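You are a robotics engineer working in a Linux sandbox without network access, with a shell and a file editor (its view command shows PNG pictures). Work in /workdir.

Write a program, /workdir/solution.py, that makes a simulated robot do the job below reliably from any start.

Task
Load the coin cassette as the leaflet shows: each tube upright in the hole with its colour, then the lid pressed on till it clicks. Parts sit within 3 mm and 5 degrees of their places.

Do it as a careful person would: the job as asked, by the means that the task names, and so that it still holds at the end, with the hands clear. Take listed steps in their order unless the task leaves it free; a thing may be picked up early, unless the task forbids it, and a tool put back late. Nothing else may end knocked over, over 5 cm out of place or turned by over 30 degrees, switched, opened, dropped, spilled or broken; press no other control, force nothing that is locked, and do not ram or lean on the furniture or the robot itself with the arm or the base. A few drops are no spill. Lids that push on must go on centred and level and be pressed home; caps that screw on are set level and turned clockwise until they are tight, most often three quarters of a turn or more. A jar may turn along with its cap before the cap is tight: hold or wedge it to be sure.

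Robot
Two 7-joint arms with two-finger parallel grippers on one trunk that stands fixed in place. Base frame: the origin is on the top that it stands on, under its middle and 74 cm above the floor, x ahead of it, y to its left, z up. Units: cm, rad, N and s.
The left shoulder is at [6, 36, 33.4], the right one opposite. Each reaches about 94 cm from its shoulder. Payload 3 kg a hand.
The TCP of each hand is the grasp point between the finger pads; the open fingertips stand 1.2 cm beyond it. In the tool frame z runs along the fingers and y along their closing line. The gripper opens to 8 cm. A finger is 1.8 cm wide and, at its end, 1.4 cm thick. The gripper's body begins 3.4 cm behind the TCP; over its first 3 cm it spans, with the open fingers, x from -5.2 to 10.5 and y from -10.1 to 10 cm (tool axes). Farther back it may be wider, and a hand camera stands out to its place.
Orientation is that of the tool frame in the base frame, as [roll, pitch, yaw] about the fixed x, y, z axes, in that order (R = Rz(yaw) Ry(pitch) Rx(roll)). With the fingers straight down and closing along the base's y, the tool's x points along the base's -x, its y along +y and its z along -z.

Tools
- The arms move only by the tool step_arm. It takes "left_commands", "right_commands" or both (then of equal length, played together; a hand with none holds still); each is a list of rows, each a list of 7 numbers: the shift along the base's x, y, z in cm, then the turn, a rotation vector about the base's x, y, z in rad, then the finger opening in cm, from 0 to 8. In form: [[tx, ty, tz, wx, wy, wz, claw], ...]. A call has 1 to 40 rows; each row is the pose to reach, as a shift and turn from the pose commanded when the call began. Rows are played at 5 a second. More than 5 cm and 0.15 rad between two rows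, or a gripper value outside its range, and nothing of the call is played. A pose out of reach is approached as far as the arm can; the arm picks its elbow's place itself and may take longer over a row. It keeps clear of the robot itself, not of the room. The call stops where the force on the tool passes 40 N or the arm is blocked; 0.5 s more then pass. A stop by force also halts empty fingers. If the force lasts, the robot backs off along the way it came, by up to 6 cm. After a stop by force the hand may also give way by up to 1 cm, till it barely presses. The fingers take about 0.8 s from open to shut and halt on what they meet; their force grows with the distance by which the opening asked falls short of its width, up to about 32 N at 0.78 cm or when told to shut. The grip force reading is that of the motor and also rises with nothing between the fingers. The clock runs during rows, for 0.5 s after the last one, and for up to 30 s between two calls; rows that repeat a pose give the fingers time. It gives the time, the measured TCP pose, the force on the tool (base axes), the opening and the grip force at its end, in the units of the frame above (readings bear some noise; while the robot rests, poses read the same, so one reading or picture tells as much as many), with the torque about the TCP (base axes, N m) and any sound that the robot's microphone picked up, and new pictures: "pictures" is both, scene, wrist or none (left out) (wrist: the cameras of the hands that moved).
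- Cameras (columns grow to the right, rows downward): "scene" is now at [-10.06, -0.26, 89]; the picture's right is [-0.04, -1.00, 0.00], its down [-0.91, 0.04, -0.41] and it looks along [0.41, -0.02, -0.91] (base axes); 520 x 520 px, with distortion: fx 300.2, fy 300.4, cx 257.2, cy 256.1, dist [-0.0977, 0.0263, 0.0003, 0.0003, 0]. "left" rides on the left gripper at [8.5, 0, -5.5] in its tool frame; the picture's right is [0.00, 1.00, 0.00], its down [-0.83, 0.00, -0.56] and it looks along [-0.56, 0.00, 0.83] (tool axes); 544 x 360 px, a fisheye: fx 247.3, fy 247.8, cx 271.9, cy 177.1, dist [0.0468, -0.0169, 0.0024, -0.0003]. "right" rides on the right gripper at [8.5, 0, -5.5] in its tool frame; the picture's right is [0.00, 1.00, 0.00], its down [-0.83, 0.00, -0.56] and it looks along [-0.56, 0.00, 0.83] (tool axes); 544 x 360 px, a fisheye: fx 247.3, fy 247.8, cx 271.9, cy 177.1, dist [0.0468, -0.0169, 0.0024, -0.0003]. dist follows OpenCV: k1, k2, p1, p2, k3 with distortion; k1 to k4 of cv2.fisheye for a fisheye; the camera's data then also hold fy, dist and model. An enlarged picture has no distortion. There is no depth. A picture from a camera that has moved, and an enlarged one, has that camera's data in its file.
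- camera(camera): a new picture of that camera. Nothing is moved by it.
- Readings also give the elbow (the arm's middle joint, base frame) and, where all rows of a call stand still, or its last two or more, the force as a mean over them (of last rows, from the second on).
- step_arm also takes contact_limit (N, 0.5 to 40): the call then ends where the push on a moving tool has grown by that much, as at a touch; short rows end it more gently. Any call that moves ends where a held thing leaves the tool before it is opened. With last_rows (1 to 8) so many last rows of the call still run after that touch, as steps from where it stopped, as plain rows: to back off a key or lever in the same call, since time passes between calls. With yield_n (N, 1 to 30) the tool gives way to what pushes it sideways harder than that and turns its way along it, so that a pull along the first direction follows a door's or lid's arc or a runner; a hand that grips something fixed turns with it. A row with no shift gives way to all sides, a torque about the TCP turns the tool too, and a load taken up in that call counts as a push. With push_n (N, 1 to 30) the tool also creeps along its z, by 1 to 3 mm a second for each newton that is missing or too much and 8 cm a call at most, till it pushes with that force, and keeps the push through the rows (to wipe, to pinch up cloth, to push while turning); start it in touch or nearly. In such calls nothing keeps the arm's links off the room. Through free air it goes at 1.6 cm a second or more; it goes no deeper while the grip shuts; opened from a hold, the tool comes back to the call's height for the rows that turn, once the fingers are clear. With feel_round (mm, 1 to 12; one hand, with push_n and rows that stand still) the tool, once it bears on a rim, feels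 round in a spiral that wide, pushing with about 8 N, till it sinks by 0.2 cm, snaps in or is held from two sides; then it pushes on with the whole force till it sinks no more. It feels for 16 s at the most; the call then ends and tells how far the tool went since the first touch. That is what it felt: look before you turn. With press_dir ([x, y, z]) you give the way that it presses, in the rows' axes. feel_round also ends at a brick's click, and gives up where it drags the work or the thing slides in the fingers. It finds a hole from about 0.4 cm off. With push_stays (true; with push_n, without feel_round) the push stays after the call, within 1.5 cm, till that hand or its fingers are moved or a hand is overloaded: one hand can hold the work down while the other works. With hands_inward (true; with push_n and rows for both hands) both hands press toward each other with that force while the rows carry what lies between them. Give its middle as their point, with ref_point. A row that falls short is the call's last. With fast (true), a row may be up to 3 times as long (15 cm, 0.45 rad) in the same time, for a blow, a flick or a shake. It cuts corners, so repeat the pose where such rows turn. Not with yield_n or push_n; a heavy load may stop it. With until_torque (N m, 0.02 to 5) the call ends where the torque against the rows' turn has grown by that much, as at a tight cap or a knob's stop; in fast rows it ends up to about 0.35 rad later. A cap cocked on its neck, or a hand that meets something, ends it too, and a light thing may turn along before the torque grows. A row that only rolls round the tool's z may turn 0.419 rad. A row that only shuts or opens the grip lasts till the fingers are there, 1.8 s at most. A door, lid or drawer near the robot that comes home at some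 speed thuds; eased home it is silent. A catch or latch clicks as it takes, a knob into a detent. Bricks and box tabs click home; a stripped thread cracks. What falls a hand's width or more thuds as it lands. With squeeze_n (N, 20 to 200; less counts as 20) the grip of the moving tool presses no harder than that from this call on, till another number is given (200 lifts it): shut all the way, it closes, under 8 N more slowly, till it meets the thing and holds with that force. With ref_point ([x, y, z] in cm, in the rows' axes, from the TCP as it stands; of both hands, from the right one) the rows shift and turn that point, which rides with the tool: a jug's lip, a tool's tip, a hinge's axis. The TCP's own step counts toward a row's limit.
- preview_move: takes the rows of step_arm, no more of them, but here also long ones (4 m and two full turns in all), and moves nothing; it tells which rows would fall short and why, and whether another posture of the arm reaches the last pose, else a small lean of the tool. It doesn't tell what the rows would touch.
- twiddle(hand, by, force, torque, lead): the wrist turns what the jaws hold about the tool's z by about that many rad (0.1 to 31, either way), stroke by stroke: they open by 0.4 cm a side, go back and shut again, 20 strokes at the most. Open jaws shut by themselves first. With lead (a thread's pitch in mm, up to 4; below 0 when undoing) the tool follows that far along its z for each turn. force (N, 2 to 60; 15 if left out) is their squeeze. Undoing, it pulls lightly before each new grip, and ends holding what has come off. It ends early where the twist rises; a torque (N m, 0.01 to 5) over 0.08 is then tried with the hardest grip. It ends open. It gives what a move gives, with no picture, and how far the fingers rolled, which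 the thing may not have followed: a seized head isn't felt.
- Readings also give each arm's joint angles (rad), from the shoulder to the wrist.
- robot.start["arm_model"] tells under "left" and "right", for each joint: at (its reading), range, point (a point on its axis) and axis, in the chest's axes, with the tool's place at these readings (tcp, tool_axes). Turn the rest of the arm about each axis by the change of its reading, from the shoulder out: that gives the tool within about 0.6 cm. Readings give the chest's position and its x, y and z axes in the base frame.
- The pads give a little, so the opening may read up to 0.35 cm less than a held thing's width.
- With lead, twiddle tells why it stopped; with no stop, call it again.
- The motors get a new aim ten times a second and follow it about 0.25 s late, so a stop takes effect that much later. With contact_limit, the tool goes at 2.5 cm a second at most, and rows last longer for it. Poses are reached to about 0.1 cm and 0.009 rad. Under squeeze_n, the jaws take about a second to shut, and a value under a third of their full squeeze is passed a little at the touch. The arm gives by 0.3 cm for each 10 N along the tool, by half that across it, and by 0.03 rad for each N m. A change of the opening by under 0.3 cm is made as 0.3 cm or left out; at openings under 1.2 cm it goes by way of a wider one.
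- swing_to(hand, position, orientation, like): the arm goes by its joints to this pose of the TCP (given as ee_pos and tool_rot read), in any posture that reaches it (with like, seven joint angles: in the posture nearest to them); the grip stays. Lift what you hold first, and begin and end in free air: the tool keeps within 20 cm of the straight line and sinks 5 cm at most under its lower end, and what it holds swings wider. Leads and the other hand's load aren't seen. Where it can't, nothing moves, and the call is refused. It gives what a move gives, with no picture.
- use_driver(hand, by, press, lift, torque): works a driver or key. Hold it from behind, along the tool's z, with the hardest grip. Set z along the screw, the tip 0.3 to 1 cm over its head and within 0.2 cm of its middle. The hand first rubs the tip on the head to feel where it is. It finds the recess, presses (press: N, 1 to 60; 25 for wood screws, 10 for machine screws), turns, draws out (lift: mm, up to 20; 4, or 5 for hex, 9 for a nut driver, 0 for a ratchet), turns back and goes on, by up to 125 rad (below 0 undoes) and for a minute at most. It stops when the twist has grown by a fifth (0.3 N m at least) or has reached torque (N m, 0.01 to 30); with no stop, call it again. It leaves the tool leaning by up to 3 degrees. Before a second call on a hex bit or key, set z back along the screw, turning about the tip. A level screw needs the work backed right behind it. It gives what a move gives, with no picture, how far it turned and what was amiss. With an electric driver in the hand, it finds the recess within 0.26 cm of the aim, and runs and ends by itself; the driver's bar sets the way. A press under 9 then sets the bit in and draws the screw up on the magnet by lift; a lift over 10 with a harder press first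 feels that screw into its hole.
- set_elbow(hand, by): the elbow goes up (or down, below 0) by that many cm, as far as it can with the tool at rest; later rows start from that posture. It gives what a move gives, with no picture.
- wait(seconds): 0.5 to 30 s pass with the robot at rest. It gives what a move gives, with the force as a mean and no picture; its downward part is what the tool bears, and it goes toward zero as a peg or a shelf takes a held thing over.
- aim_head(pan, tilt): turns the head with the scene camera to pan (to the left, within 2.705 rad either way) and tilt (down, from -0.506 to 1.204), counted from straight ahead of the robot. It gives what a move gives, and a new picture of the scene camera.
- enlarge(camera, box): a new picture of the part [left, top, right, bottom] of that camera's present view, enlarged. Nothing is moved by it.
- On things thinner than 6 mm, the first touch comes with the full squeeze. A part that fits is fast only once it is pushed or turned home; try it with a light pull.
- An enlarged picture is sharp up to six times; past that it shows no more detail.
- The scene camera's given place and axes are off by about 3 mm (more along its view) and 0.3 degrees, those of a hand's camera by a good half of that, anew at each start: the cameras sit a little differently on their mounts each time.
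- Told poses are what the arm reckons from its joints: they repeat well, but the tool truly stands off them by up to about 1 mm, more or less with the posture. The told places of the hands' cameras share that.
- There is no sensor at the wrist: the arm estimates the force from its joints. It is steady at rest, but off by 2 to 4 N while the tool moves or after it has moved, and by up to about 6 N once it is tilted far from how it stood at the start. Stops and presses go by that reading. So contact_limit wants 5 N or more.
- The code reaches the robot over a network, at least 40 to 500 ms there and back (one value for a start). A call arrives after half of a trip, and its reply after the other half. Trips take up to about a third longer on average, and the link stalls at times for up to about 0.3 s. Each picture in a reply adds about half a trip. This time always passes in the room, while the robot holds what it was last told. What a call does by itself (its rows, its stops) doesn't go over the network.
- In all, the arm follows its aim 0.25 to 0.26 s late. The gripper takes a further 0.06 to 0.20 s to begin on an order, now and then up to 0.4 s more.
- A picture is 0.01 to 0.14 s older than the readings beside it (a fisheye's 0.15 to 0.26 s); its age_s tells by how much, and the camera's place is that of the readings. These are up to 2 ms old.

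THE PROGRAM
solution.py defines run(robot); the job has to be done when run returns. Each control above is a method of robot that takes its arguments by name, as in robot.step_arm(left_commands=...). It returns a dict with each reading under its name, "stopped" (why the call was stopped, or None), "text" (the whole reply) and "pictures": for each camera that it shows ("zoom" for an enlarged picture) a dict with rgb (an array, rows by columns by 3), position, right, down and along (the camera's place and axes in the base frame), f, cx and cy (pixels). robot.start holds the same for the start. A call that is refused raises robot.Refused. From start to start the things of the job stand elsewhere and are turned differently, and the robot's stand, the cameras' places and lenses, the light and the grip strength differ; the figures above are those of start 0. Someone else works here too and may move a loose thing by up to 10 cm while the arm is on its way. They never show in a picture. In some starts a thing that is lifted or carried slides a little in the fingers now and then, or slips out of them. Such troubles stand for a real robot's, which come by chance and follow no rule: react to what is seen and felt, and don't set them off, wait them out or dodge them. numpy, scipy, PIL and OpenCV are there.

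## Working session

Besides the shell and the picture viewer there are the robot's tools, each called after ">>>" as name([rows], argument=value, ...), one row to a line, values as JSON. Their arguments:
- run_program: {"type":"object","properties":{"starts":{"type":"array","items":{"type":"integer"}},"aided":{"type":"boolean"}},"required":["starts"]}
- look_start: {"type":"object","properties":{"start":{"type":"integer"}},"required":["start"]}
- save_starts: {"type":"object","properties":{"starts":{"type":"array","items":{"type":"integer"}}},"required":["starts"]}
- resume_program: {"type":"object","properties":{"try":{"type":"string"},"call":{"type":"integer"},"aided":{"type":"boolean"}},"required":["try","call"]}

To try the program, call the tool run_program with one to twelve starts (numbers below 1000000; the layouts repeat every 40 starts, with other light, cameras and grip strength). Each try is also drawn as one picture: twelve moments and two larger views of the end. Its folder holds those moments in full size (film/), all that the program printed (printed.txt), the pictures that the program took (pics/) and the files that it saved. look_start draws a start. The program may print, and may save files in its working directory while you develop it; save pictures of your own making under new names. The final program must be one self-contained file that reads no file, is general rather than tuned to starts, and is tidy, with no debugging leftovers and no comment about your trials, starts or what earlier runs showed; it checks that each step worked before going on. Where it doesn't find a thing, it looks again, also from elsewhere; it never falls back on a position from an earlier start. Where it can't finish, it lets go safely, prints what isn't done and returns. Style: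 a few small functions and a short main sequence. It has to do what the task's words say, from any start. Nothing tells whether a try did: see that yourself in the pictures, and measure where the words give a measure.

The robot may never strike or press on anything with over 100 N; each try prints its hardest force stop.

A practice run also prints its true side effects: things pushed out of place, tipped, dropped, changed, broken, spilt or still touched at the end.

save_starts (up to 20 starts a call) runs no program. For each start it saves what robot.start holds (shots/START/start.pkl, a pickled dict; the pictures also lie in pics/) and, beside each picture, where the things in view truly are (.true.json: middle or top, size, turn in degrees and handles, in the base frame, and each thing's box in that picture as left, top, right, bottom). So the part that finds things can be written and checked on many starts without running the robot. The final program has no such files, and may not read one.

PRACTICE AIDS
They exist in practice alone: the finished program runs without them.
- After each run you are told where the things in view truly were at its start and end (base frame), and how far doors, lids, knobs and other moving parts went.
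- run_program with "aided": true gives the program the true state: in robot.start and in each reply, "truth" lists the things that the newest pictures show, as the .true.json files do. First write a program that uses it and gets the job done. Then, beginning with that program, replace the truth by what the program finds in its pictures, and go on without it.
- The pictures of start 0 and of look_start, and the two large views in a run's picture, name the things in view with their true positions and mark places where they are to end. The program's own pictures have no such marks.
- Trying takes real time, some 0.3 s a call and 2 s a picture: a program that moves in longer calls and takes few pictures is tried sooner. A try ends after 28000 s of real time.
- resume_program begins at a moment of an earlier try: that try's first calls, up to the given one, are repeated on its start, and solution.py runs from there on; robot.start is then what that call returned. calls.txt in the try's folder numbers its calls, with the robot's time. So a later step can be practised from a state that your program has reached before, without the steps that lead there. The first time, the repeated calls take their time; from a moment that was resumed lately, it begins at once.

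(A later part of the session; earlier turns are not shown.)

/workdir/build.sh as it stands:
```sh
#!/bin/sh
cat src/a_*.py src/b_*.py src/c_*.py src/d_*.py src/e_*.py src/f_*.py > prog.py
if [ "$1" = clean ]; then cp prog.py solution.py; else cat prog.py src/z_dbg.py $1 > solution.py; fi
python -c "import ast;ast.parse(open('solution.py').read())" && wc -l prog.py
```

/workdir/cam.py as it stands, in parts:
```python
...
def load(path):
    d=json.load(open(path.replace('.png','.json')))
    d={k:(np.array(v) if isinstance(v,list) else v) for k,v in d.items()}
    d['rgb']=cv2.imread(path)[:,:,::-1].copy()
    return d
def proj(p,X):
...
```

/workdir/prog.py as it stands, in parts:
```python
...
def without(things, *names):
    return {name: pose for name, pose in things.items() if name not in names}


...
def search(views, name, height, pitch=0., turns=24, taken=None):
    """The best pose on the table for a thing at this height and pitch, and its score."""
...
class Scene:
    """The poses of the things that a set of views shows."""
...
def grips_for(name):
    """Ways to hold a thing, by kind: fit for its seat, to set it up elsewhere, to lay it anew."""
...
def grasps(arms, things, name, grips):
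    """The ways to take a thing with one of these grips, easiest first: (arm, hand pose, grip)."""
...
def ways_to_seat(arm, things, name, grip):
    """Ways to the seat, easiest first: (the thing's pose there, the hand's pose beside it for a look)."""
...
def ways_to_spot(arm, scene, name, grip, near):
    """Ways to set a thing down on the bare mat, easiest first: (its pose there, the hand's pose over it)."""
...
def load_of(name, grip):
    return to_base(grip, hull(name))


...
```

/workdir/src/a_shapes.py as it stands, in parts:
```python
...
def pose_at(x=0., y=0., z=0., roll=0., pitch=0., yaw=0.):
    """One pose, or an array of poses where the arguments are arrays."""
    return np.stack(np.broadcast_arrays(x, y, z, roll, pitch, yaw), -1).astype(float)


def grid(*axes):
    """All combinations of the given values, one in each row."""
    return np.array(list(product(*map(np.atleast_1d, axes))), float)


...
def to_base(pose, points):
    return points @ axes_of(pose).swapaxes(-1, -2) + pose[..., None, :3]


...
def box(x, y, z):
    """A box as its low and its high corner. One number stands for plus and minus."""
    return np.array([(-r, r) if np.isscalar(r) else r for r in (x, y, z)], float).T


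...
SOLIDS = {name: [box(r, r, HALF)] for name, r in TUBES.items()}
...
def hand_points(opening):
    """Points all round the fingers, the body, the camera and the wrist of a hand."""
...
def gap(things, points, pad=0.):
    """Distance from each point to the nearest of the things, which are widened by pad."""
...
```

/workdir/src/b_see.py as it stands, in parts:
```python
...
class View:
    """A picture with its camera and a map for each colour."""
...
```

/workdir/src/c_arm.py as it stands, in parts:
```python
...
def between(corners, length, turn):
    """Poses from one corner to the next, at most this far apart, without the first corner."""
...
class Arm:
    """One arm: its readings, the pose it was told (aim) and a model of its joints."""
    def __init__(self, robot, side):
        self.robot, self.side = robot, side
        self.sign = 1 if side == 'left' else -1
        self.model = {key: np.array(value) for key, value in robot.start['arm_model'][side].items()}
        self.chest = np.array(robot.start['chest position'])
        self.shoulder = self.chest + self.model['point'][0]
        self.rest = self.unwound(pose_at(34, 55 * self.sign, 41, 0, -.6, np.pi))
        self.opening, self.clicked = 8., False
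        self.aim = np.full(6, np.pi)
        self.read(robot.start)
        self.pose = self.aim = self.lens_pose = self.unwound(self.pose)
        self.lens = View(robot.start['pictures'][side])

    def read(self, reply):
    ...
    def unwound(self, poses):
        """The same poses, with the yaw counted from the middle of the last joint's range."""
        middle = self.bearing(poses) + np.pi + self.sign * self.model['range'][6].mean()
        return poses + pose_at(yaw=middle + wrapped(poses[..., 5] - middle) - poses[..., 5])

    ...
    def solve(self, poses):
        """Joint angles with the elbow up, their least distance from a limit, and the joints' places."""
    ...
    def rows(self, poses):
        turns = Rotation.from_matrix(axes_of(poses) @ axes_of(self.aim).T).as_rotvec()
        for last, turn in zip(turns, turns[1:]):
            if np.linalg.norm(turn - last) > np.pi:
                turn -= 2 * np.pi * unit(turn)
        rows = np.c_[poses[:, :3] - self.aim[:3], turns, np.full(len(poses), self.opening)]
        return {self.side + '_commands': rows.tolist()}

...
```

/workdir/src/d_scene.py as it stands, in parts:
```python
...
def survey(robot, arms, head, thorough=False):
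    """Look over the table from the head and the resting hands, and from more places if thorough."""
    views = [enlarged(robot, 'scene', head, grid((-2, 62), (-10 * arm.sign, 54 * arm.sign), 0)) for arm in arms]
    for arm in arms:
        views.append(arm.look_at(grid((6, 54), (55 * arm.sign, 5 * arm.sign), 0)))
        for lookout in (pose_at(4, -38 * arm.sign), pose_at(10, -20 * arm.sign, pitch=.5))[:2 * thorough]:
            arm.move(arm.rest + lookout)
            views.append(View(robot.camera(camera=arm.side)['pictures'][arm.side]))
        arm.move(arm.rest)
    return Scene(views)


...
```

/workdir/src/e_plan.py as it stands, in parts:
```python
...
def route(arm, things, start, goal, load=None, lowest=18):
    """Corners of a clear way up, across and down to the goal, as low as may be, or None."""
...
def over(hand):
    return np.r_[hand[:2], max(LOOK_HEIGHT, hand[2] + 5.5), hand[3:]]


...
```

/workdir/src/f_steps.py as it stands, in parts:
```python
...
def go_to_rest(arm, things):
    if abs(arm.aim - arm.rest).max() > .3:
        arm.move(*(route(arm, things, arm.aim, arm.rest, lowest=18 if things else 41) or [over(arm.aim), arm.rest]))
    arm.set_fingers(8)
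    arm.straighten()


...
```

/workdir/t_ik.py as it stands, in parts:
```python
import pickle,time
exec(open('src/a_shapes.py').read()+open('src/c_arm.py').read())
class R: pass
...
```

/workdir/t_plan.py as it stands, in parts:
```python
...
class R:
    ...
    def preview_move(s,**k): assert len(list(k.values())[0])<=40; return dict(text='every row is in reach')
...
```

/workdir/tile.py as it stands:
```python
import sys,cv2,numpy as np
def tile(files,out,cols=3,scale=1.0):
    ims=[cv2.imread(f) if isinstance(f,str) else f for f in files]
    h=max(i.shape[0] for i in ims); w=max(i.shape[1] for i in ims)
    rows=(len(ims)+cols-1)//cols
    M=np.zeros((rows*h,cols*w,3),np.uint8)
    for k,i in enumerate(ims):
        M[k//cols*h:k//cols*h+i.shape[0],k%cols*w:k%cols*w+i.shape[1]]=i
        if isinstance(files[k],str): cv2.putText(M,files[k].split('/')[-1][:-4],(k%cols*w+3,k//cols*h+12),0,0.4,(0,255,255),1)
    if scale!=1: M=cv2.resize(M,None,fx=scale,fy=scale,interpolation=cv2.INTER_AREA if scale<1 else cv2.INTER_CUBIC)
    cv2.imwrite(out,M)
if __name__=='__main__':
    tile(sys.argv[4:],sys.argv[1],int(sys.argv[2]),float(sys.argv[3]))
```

View /workdir/v/a.png

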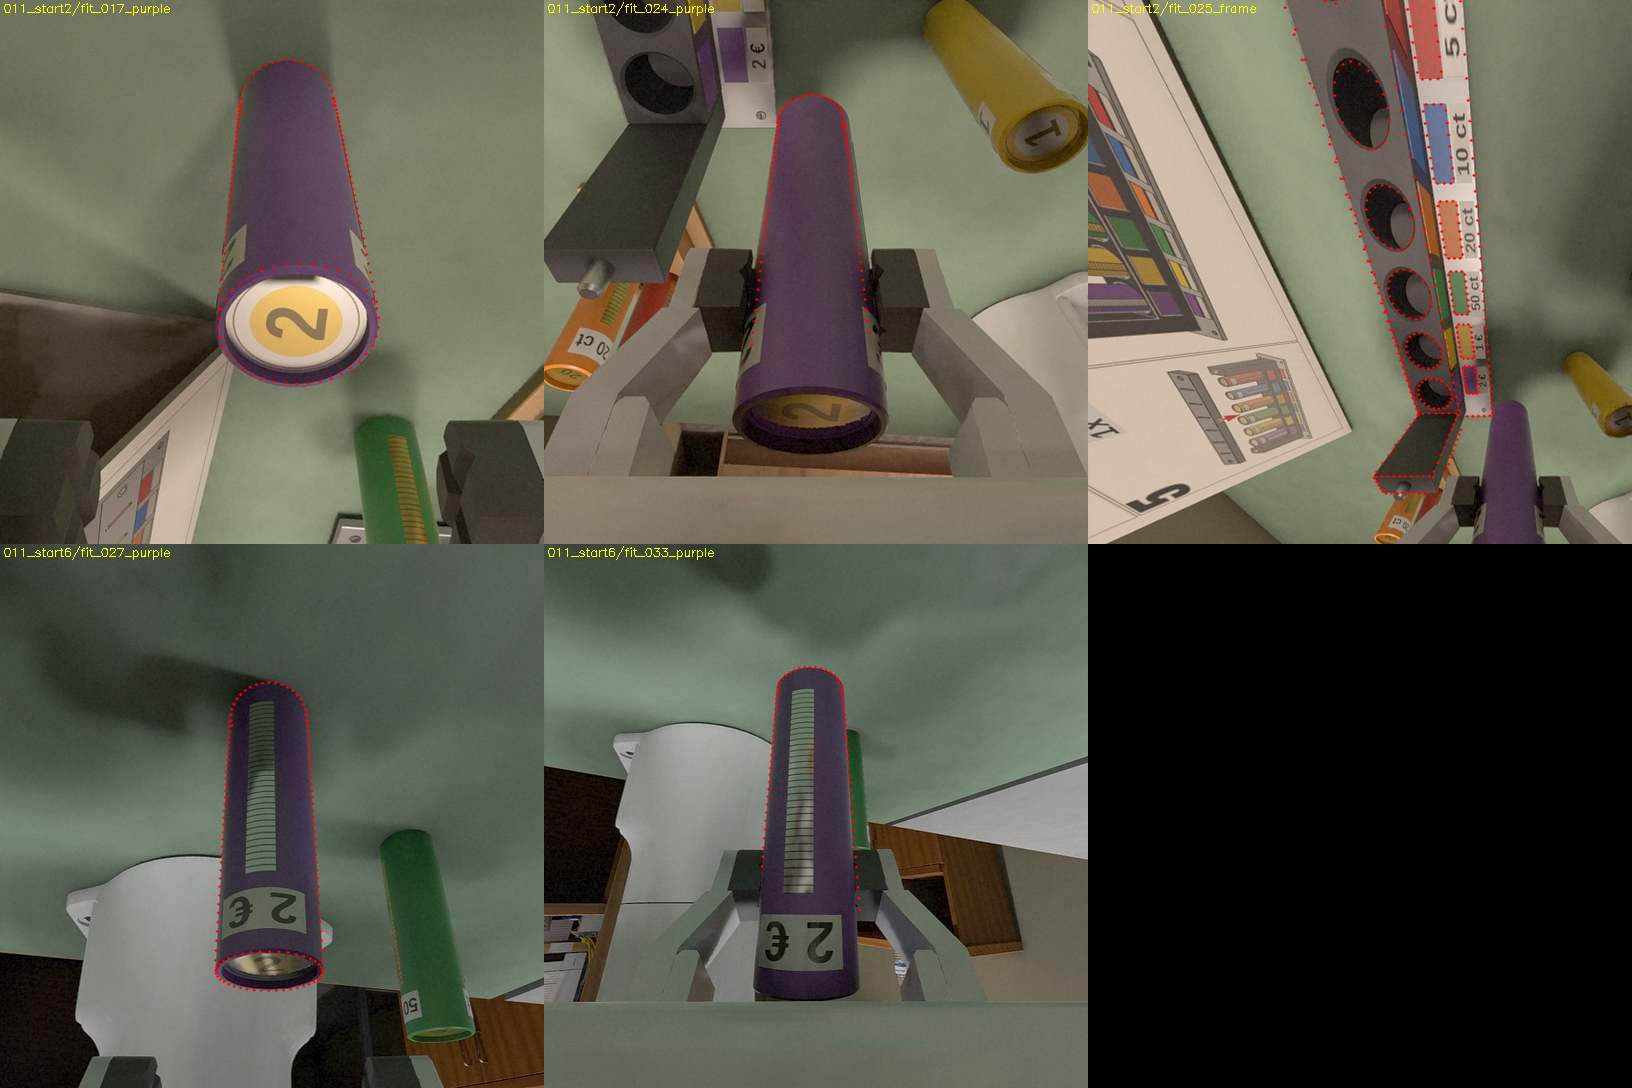

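```bash
cd /workdir && python - <<'E'
s=open('src/c_arm.py').read()
s=s.replace("pose_at(34, 55 * self.sign, 41, 0, -.6, np.pi)","pose_at(30, 66 * self.sign, 42, 0, .15, np.pi / 2 * self.sign)")
open('src/c_arm.py','w').write(s)
s=open('src/d_scene.py').read()
s=s.replace("grid((6, 54), (55 * arm.sign, 5 * arm.sign), 0)","grid((2, 58), (40 * arm.sign, -5 * arm.sign), 0)")
open('src/d_scene.py','w').write(s)
E
cat > src/x_prev.py <<'E'

def run(robot):
    import pickle
    arms = [Arm(robot, side) for side in ('left', 'right')]
    for arm in arms: go_to_rest(arm, {}); print(arm.angles)
    head = View(robot.aim_head(pan=0, tilt=1.1)['pictures']['scene'])
    survey(robot,arms,head)
    rng=np.random.default_rng(0); out=[]
    SOLIDS['robot']=[box((-3,5),3.5,(0,100)),box((0,12),(30,42),(0,40)),box((0,12),(-42,-30),(0,40))]
    things=dict(table=pose_at(),robot=pose_at())
    while len(out)<420:
        arm=arms[len(out)%2]
        if len(out)%6<4:
            a=rng.uniform(-1.3,2); r=rng.uniform(12,28); x,y=6+r*np.cos(a),-36+r*np.sin(a)
        else:
            a=rng.uniform(-1.7,1.7); r=rng.uniform(9,20); x,y=r*np.cos(a),r*np.sin(a)
        h=arm.unwound(pose_at(x,y,rng.choice([2,8,8]),0,rng.uniform(-1.2,.9),rng.uniform(0,6.28)))
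        if arm.solve(np.array([h,over(h)]))[1].min()<.03 or gap(things,to_base(h,hand_points(5))).min()<0: continue
        way=route(arm,things,arm.rest,over(h))
        if not way: continue
        arm.opening=5; rows=arm.rows(between([arm.aim,*way,h],100,.8))
        try: t=robot.preview_move(**rows)['text']
        except robot.Refused as e: t='refused '+str(e)
        out.append((arm.side,h,way,len(list(rows.values())[0]),t))
    pickle.dump(out,open('prev.pkl','wb'))
E
./build.sh src/x_prev.py
```

```text
815 prog.py
```

>>> run_program(starts=[23])

```text
start 23: the program ran to its end; ended at 266 s after 433 calls; force stops 0; side effects: none; picture: runs/012_start23/film.png
truly, at the start (base frame, cm): cassette frame middle [38.7, -12.1, 6.4], turned -70.0 degrees; two euro tube middle [24.5, -35.6, 5.3], turned 23.0 degrees; one euro tube middle [41.4, 26.9, 5.3], turned 163.0 degrees; fifty cent tube middle [18.8, -39.0, 5.3], turned -85.0 degrees; twenty cent tube middle [25.7, 9.1, 6.0], turned -68.0 degrees; ten cent tube middle [33.7, -34.1, 6.0], turned -79.0 degrees; five cent tube middle [26.2, 13.9, 6.0], turned -79.0 degrees; cassette lid middle [17.3, -10.4, 0.8], turned 82.0 degrees; leaflet middle [60.1, -14.8, 13.3], turned -87.0 degrees
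truly, at the end (base frame, cm): cassette frame middle [38.7, -12.1, 6.4], turned -70.0 degrees; two euro tube middle [24.5, -35.6, 5.3], turned 23.0 degrees; one euro tube middle [41.4, 26.9, 5.3], turned 163.0 degrees; fifty cent tube middle [18.8, -39.0, 5.3], turned -85.0 degrees; twenty cent tube middle [25.7, 9.1, 6.0], turned -68.0 degrees; ten cent tube middle [33.7, -34.1, 6.0], turned -79.0 degrees; five cent tube middle [26.2, 13.9, 6.0], turned -79.0 degrees; cassette lid middle [17.3, -10.4, 0.8], turned 82.0 degrees
[-0.89 -0.48 -0.04  2.3   0.07  1.44 -2.51]
[-0.88 -0.47 -0.05  2.3   0.07  1.44 -2.51]
```

```bash
cd /workdir && python tile.py v/a.png 4 0.75 runs/012_start23/pics/*zoom.png; cat runs/012_start23/log.txt | head -1 | cut -c1-600; cat > t_prev.py <<'E'
import pickle,re,collections
exec(open('prog.py').read())
np.set_printoptions(precision=2,suppress=True,linewidth=200)
class R: pass
r=R(); r.start=pickle.load(open('shots/23/start.pkl','rb')); A={s:Arm(r,s) for s in('left','right')}
D=pickle.load(open('runs/012_start23/prev.pkl','rb'))
C=collections.defaultdict(list)
for side,h,way,n,t in D:
    why='ok' if 'every row' in t else re.search(r'\(row \d+: ([^;]*)',t).group(1) if '(row' in t else t[:50]
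    a=A[side]; S=between([a.rest,*way,h],3,.2); q,room,J=a.solve(S); P=to_base(S,hand_points(5))
    F=np.linspace(J[:,3],J[:,4],8,axis=1)
    def col(P,c,z0,z1):
        d=np.hypot(P[...,0]-c[0],P[...,1]-c[1]); m=(P[...,2]>z0)&(P[...,2]<z1); return d[m].min() if m.any() else 40
    C[side,why].append([col(P,(6,-36),0,18),col(P,(6,-36),18,45),col(F,(6,-36),0,50),col(P,(0,0),0,14),col(P,(0,0),14,100),col(F,(0,0),0,100),room.min()])
for k,v in C.items():
    v=np.array(v); print(k,len(v)); 
    if k[1]=='ok': print('   min',v.min(0),'\n   p5 ',np.percentile(v,5,axis=0))
    else: print('   p50',np.percentile(v,50,axis=0),'\n   p90',np.percentile(v,90,axis=0),'\n   max',v.max(0))
E
python t_prev.py
```

```text
[0 27s] SURVEY frame 4.03 (38.8,-11.8,0.0 p0 y290); leaflet 3.44 (51.1,-15.4,0.0 p0 y3); tape 1.00 (65.9,-57.8,0.0 p0 y0); stand 1 2.67 (26.4,14.4,0.0 p0 y87); stand 2 2.20 (35.5,-38.5,0.0 p0 y108); purple 1.94 (24.7,-35.1,5.2 p0 y0); yellow 2.32 (41.6,27.1,5.2 p0 y0); green 1.79 (19.0,-38.8,5.2 p0 y0); orange 1.95 (26.1,9.4,6.0 p0 y0); blue 2.09 (34.0,-34.3,6.0 p0 y0); red 1.77 (26.4,14.5,6.0 p0 y0); lid 3.28 (17.6,-10.1,0.8 p0 y262) [] wall 78.0
('left', 'the arm would meet the other arm') 73
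   p50 [10.63  8.94 23.93 18.32 12.29 13.6   0.21] 
   p90 [13.31 12.67 27.66 34.13 20.64 16.93  0.37] 
   max [21.55 17.87 29.32 42.92 25.27 17.97  0.45]
('right', 'ok') 190
   min [ 8.87  4.74 12.47  5.22  5.07  0.79  0.1 ] 
   p5  [12.78  7.84 13.29  7.48  6.96 11.63  0.1 ]
('left', 'ok') 123
   min [ 9.15  9.15 22.1   5.46  5.46  2.14 -1.  ] 
   p5  [10.93 10.6  24.4   7.03  6.52  7.17  0.1 ]
('right', 'the arm would meet the other arm') 17
   p50 [42.1  18.09 28.3   7.68  6.51  3.13  0.36] 
   p90 [45.01 19.18 30.77 13.12  9.84 10.11  0.41] 
   max [46.07 22.3  32.52 14.27 10.86 13.03  0.45]
('left', "the arm would meet the robot's body") 14
   p50 [ 8.79  8.68 25.61 11.99  7.52  8.81  0.34] 
   p90 [10.94 10.94 28.93 28.13 14.23 15.24  0.4 ] 
   max [12.96 12.96 30.25 32.58 14.87 16.36  0.44]
('right', "the arm would meet the robot's body") 3
   p50 [42.25 16.5  28.88  8.71  7.38  8.44  0.4 ] 
   p90 [42.25 18.36 31.17 11.63  9.98 12.42  0.4 ] 
   max [42.25 18.83 31.75 12.36 10.63 13.41  0.41]
```

View /workdir/v/a.png

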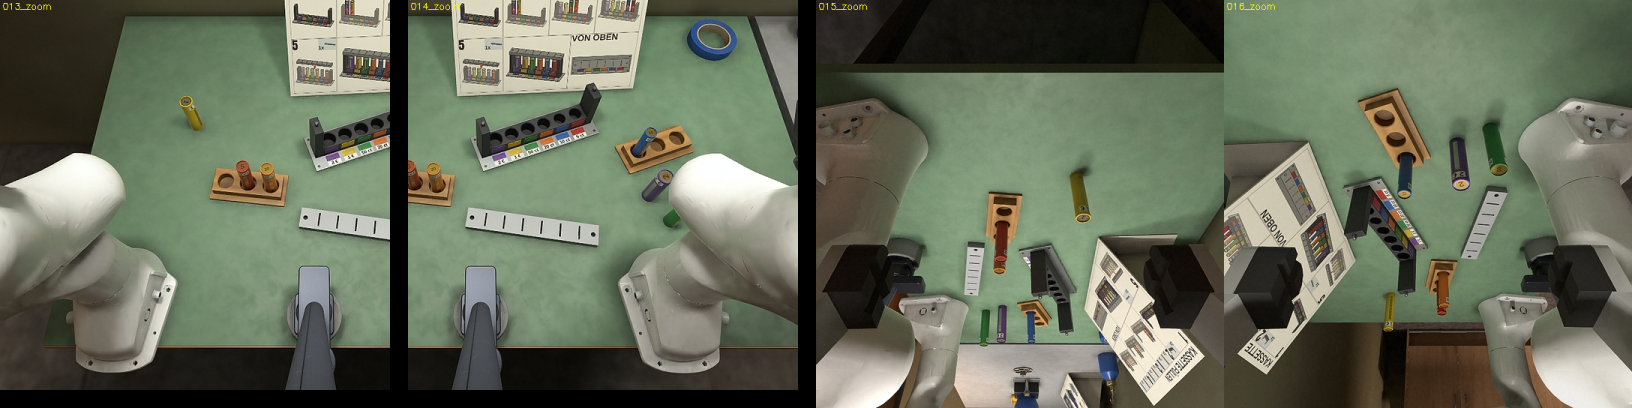

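```bash
cd /workdir && python - <<'E'
import cv2,numpy as np
from tile import tile
from cam import *
o=[]
for f in ['runs/009_start5/pics/008_right.png','runs/010_start5/pics/013_zoom.png','runs/010_start7/pics/011_zoom.png','runs/012_start23/pics/013_zoom.png']:
    p=load(f); im=(255*(p['rgb']/255.)**.6).astype(np.uint8)[:,:,::-1].copy(); K=3
    im=cv2.resize(im,None,fx=K,fy=K,interpolation=cv2.INTER_CUBIC)
    for z in (0,10,20,30):
        c=[(-3,-3.5,z),(5,-3.5,z),(5,3.5,z),(-3,3.5,z)]
        cv2.polylines(im,[((proj(p,c)+.5)*K).astype(np.int32)],True,(0,0,255),1)
    u,v=(proj(p,[0,0,8])*K).astype(int); im=cv2.copyMakeBorder(im,200,200,200,200,0); o.append(im[v:v+400,u:u+400])
tile(o,'v/a.png',4)
E
cat > t_plan2.py <<'E'
import glob,json,time,sys,pickle,os
from cam import load
exec(open('prog.py').read())
np.set_printoptions(precision=2,suppress=True,linewidth=200)
class R:
    Refused=Exception
    def preview_move(s,**k): return dict(text='every row is in reach')
for st,n in ((23,'green'),(24,'yellow'),(25,'green'),(4,'yellow'),(5,'orange'),(27,'green')):
    d=f'runs/009_start{st}'
    r=R(); r.start=pickle.load(open(f'shots/{st}/start.pkl','rb')); arms=[Arm(r,s) for s in('left','right')]
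    for a in arms: a.aim=a.rest
    sc=Scene([View(load(f'{d}/pics/{f}.png')) for f in('009_zoom','007_left','008_right')])
    print(st,n,sc.things[n],{k:v[[0,1,5]] for k,v in sc.things.items() if 0<np.linalg.norm(v[:2]-sc.things[n][:2])<22})
    for k,g in enumerate(grips_for(n)):
        G=grasps(arms,sc.things,n,g); print('  kind',k,len(G))
        for a,h,gr in G[:4]:
            th=route(a,sc.things,a.rest,over(h)); ends=ways_to_spot(a,sc,n,gr,h) if k else ways_to_seat(a,sc.things,n,gr)
            print('     ',a.side,h,gr[[0,2,4]],bool(th),len(ends),bool(ends and route(a,without(sc.things,n),h,ends[0][1],load_of(n,gr),0)))
E
python t_plan2.py
```

```text
23 green [ 18.28 -39.26   5.25   0.     0.     0.  ] {'stand 2': array([ 35.05, -38.54,   5.05]), 'purple': array([ 23.69, -35.86,   0.  ]), 'blue': array([ 33.59, -34.05,   0.  ])}
  kind 0 0
  kind 1 0
  kind 2 0
24 yellow [ 8.09 11.55  1.34  0.    1.57  2.66] {'stand 1': array([22.61,  6.82,  1.65]), 'orange': array([22.95,  2.61,  0.  ]), 'red': array([22.46,  6.96,  0.  ]), 'table': array([0., 0., 0.]), 'robot': array([0., 0., 0.])}
  kind 0 0
  kind 1 0
  kind 2 0
25 green [ 27.35 -44.48   1.39   0.     1.57   4.28] {'stand 2': array([ 33.26, -31.51,   4.71]), 'blue': array([ 33.35, -26.97,   0.  ])}
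  kind 0 0
  kind 1 2
      right [ 26.19 -46.97   1.76   0.    -0.87   1.14] [ 1.49 -2.34 -0.7 ] False 107 True
      right [ 26.19 -46.97   1.8    0.    -0.7    1.14] [ 1.85 -2.08 -0.87] False 68 False
  kind 2 0
4 yellow [51.2  12.81  1.34  0.    1.57  5.74] {'stand 1': array([42.91, 20.86,  4.19]), 'orange': array([40.5 , 16.48,  0.  ]), 'red': array([43.44, 21.52,  0.  ])}
  kind 0 0
  kind 1 0
  kind 2 0
5 orange [10.45  7.06  5.95  0.    0.    0.  ] {'stand 1': array([11.43, 11.61,  1.4 ]), 'yellow': array([28.  , 17.48,  0.  ]), 'red': array([11.33, 11.68,  0.  ]), 'lid': array([ 10.05, -13.04,   1.72]), 'table': array([0., 0., 0.]), 'robot': array([0., 0., 0.])}
  kind 0 1
      right [10.45  7.06  9.    0.    0.    7.07] [ 0.   -3.05  0.  ] False 0 False
  kind 1 1
      right [10.45  7.06  8.7   0.    0.    7.07] [ 0.   -2.75  0.  ] False 208 False
  kind 2 0
27 green [ 19.8  -44.82   5.25   0.     0.     0.  ] {'stand 2': array([ 32.65, -43.79,   1.61]), 'blue': array([ 32.87, -39.31,   0.  ])}
  kind 0 0
  kind 1 19
      right [ 19.8  -44.82   8.     0.    -0.96   2.36] [-2.25 -1.58  0.96] True 63 True
      left [ 19.8  -44.82   8.     0.    -0.7    3.67] [-1.77 -2.11  0.7 ] True 116 True
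      right [ 19.8  -44.82   8.     0.     0.96   5.24] [ 2.25 -1.58 -0.96] True 32 True
      right [ 19.8  -44.82   8.     0.    -0.96   1.83] [-2.25 -1.58  0.96] True 63 True
  kind 2 0
```

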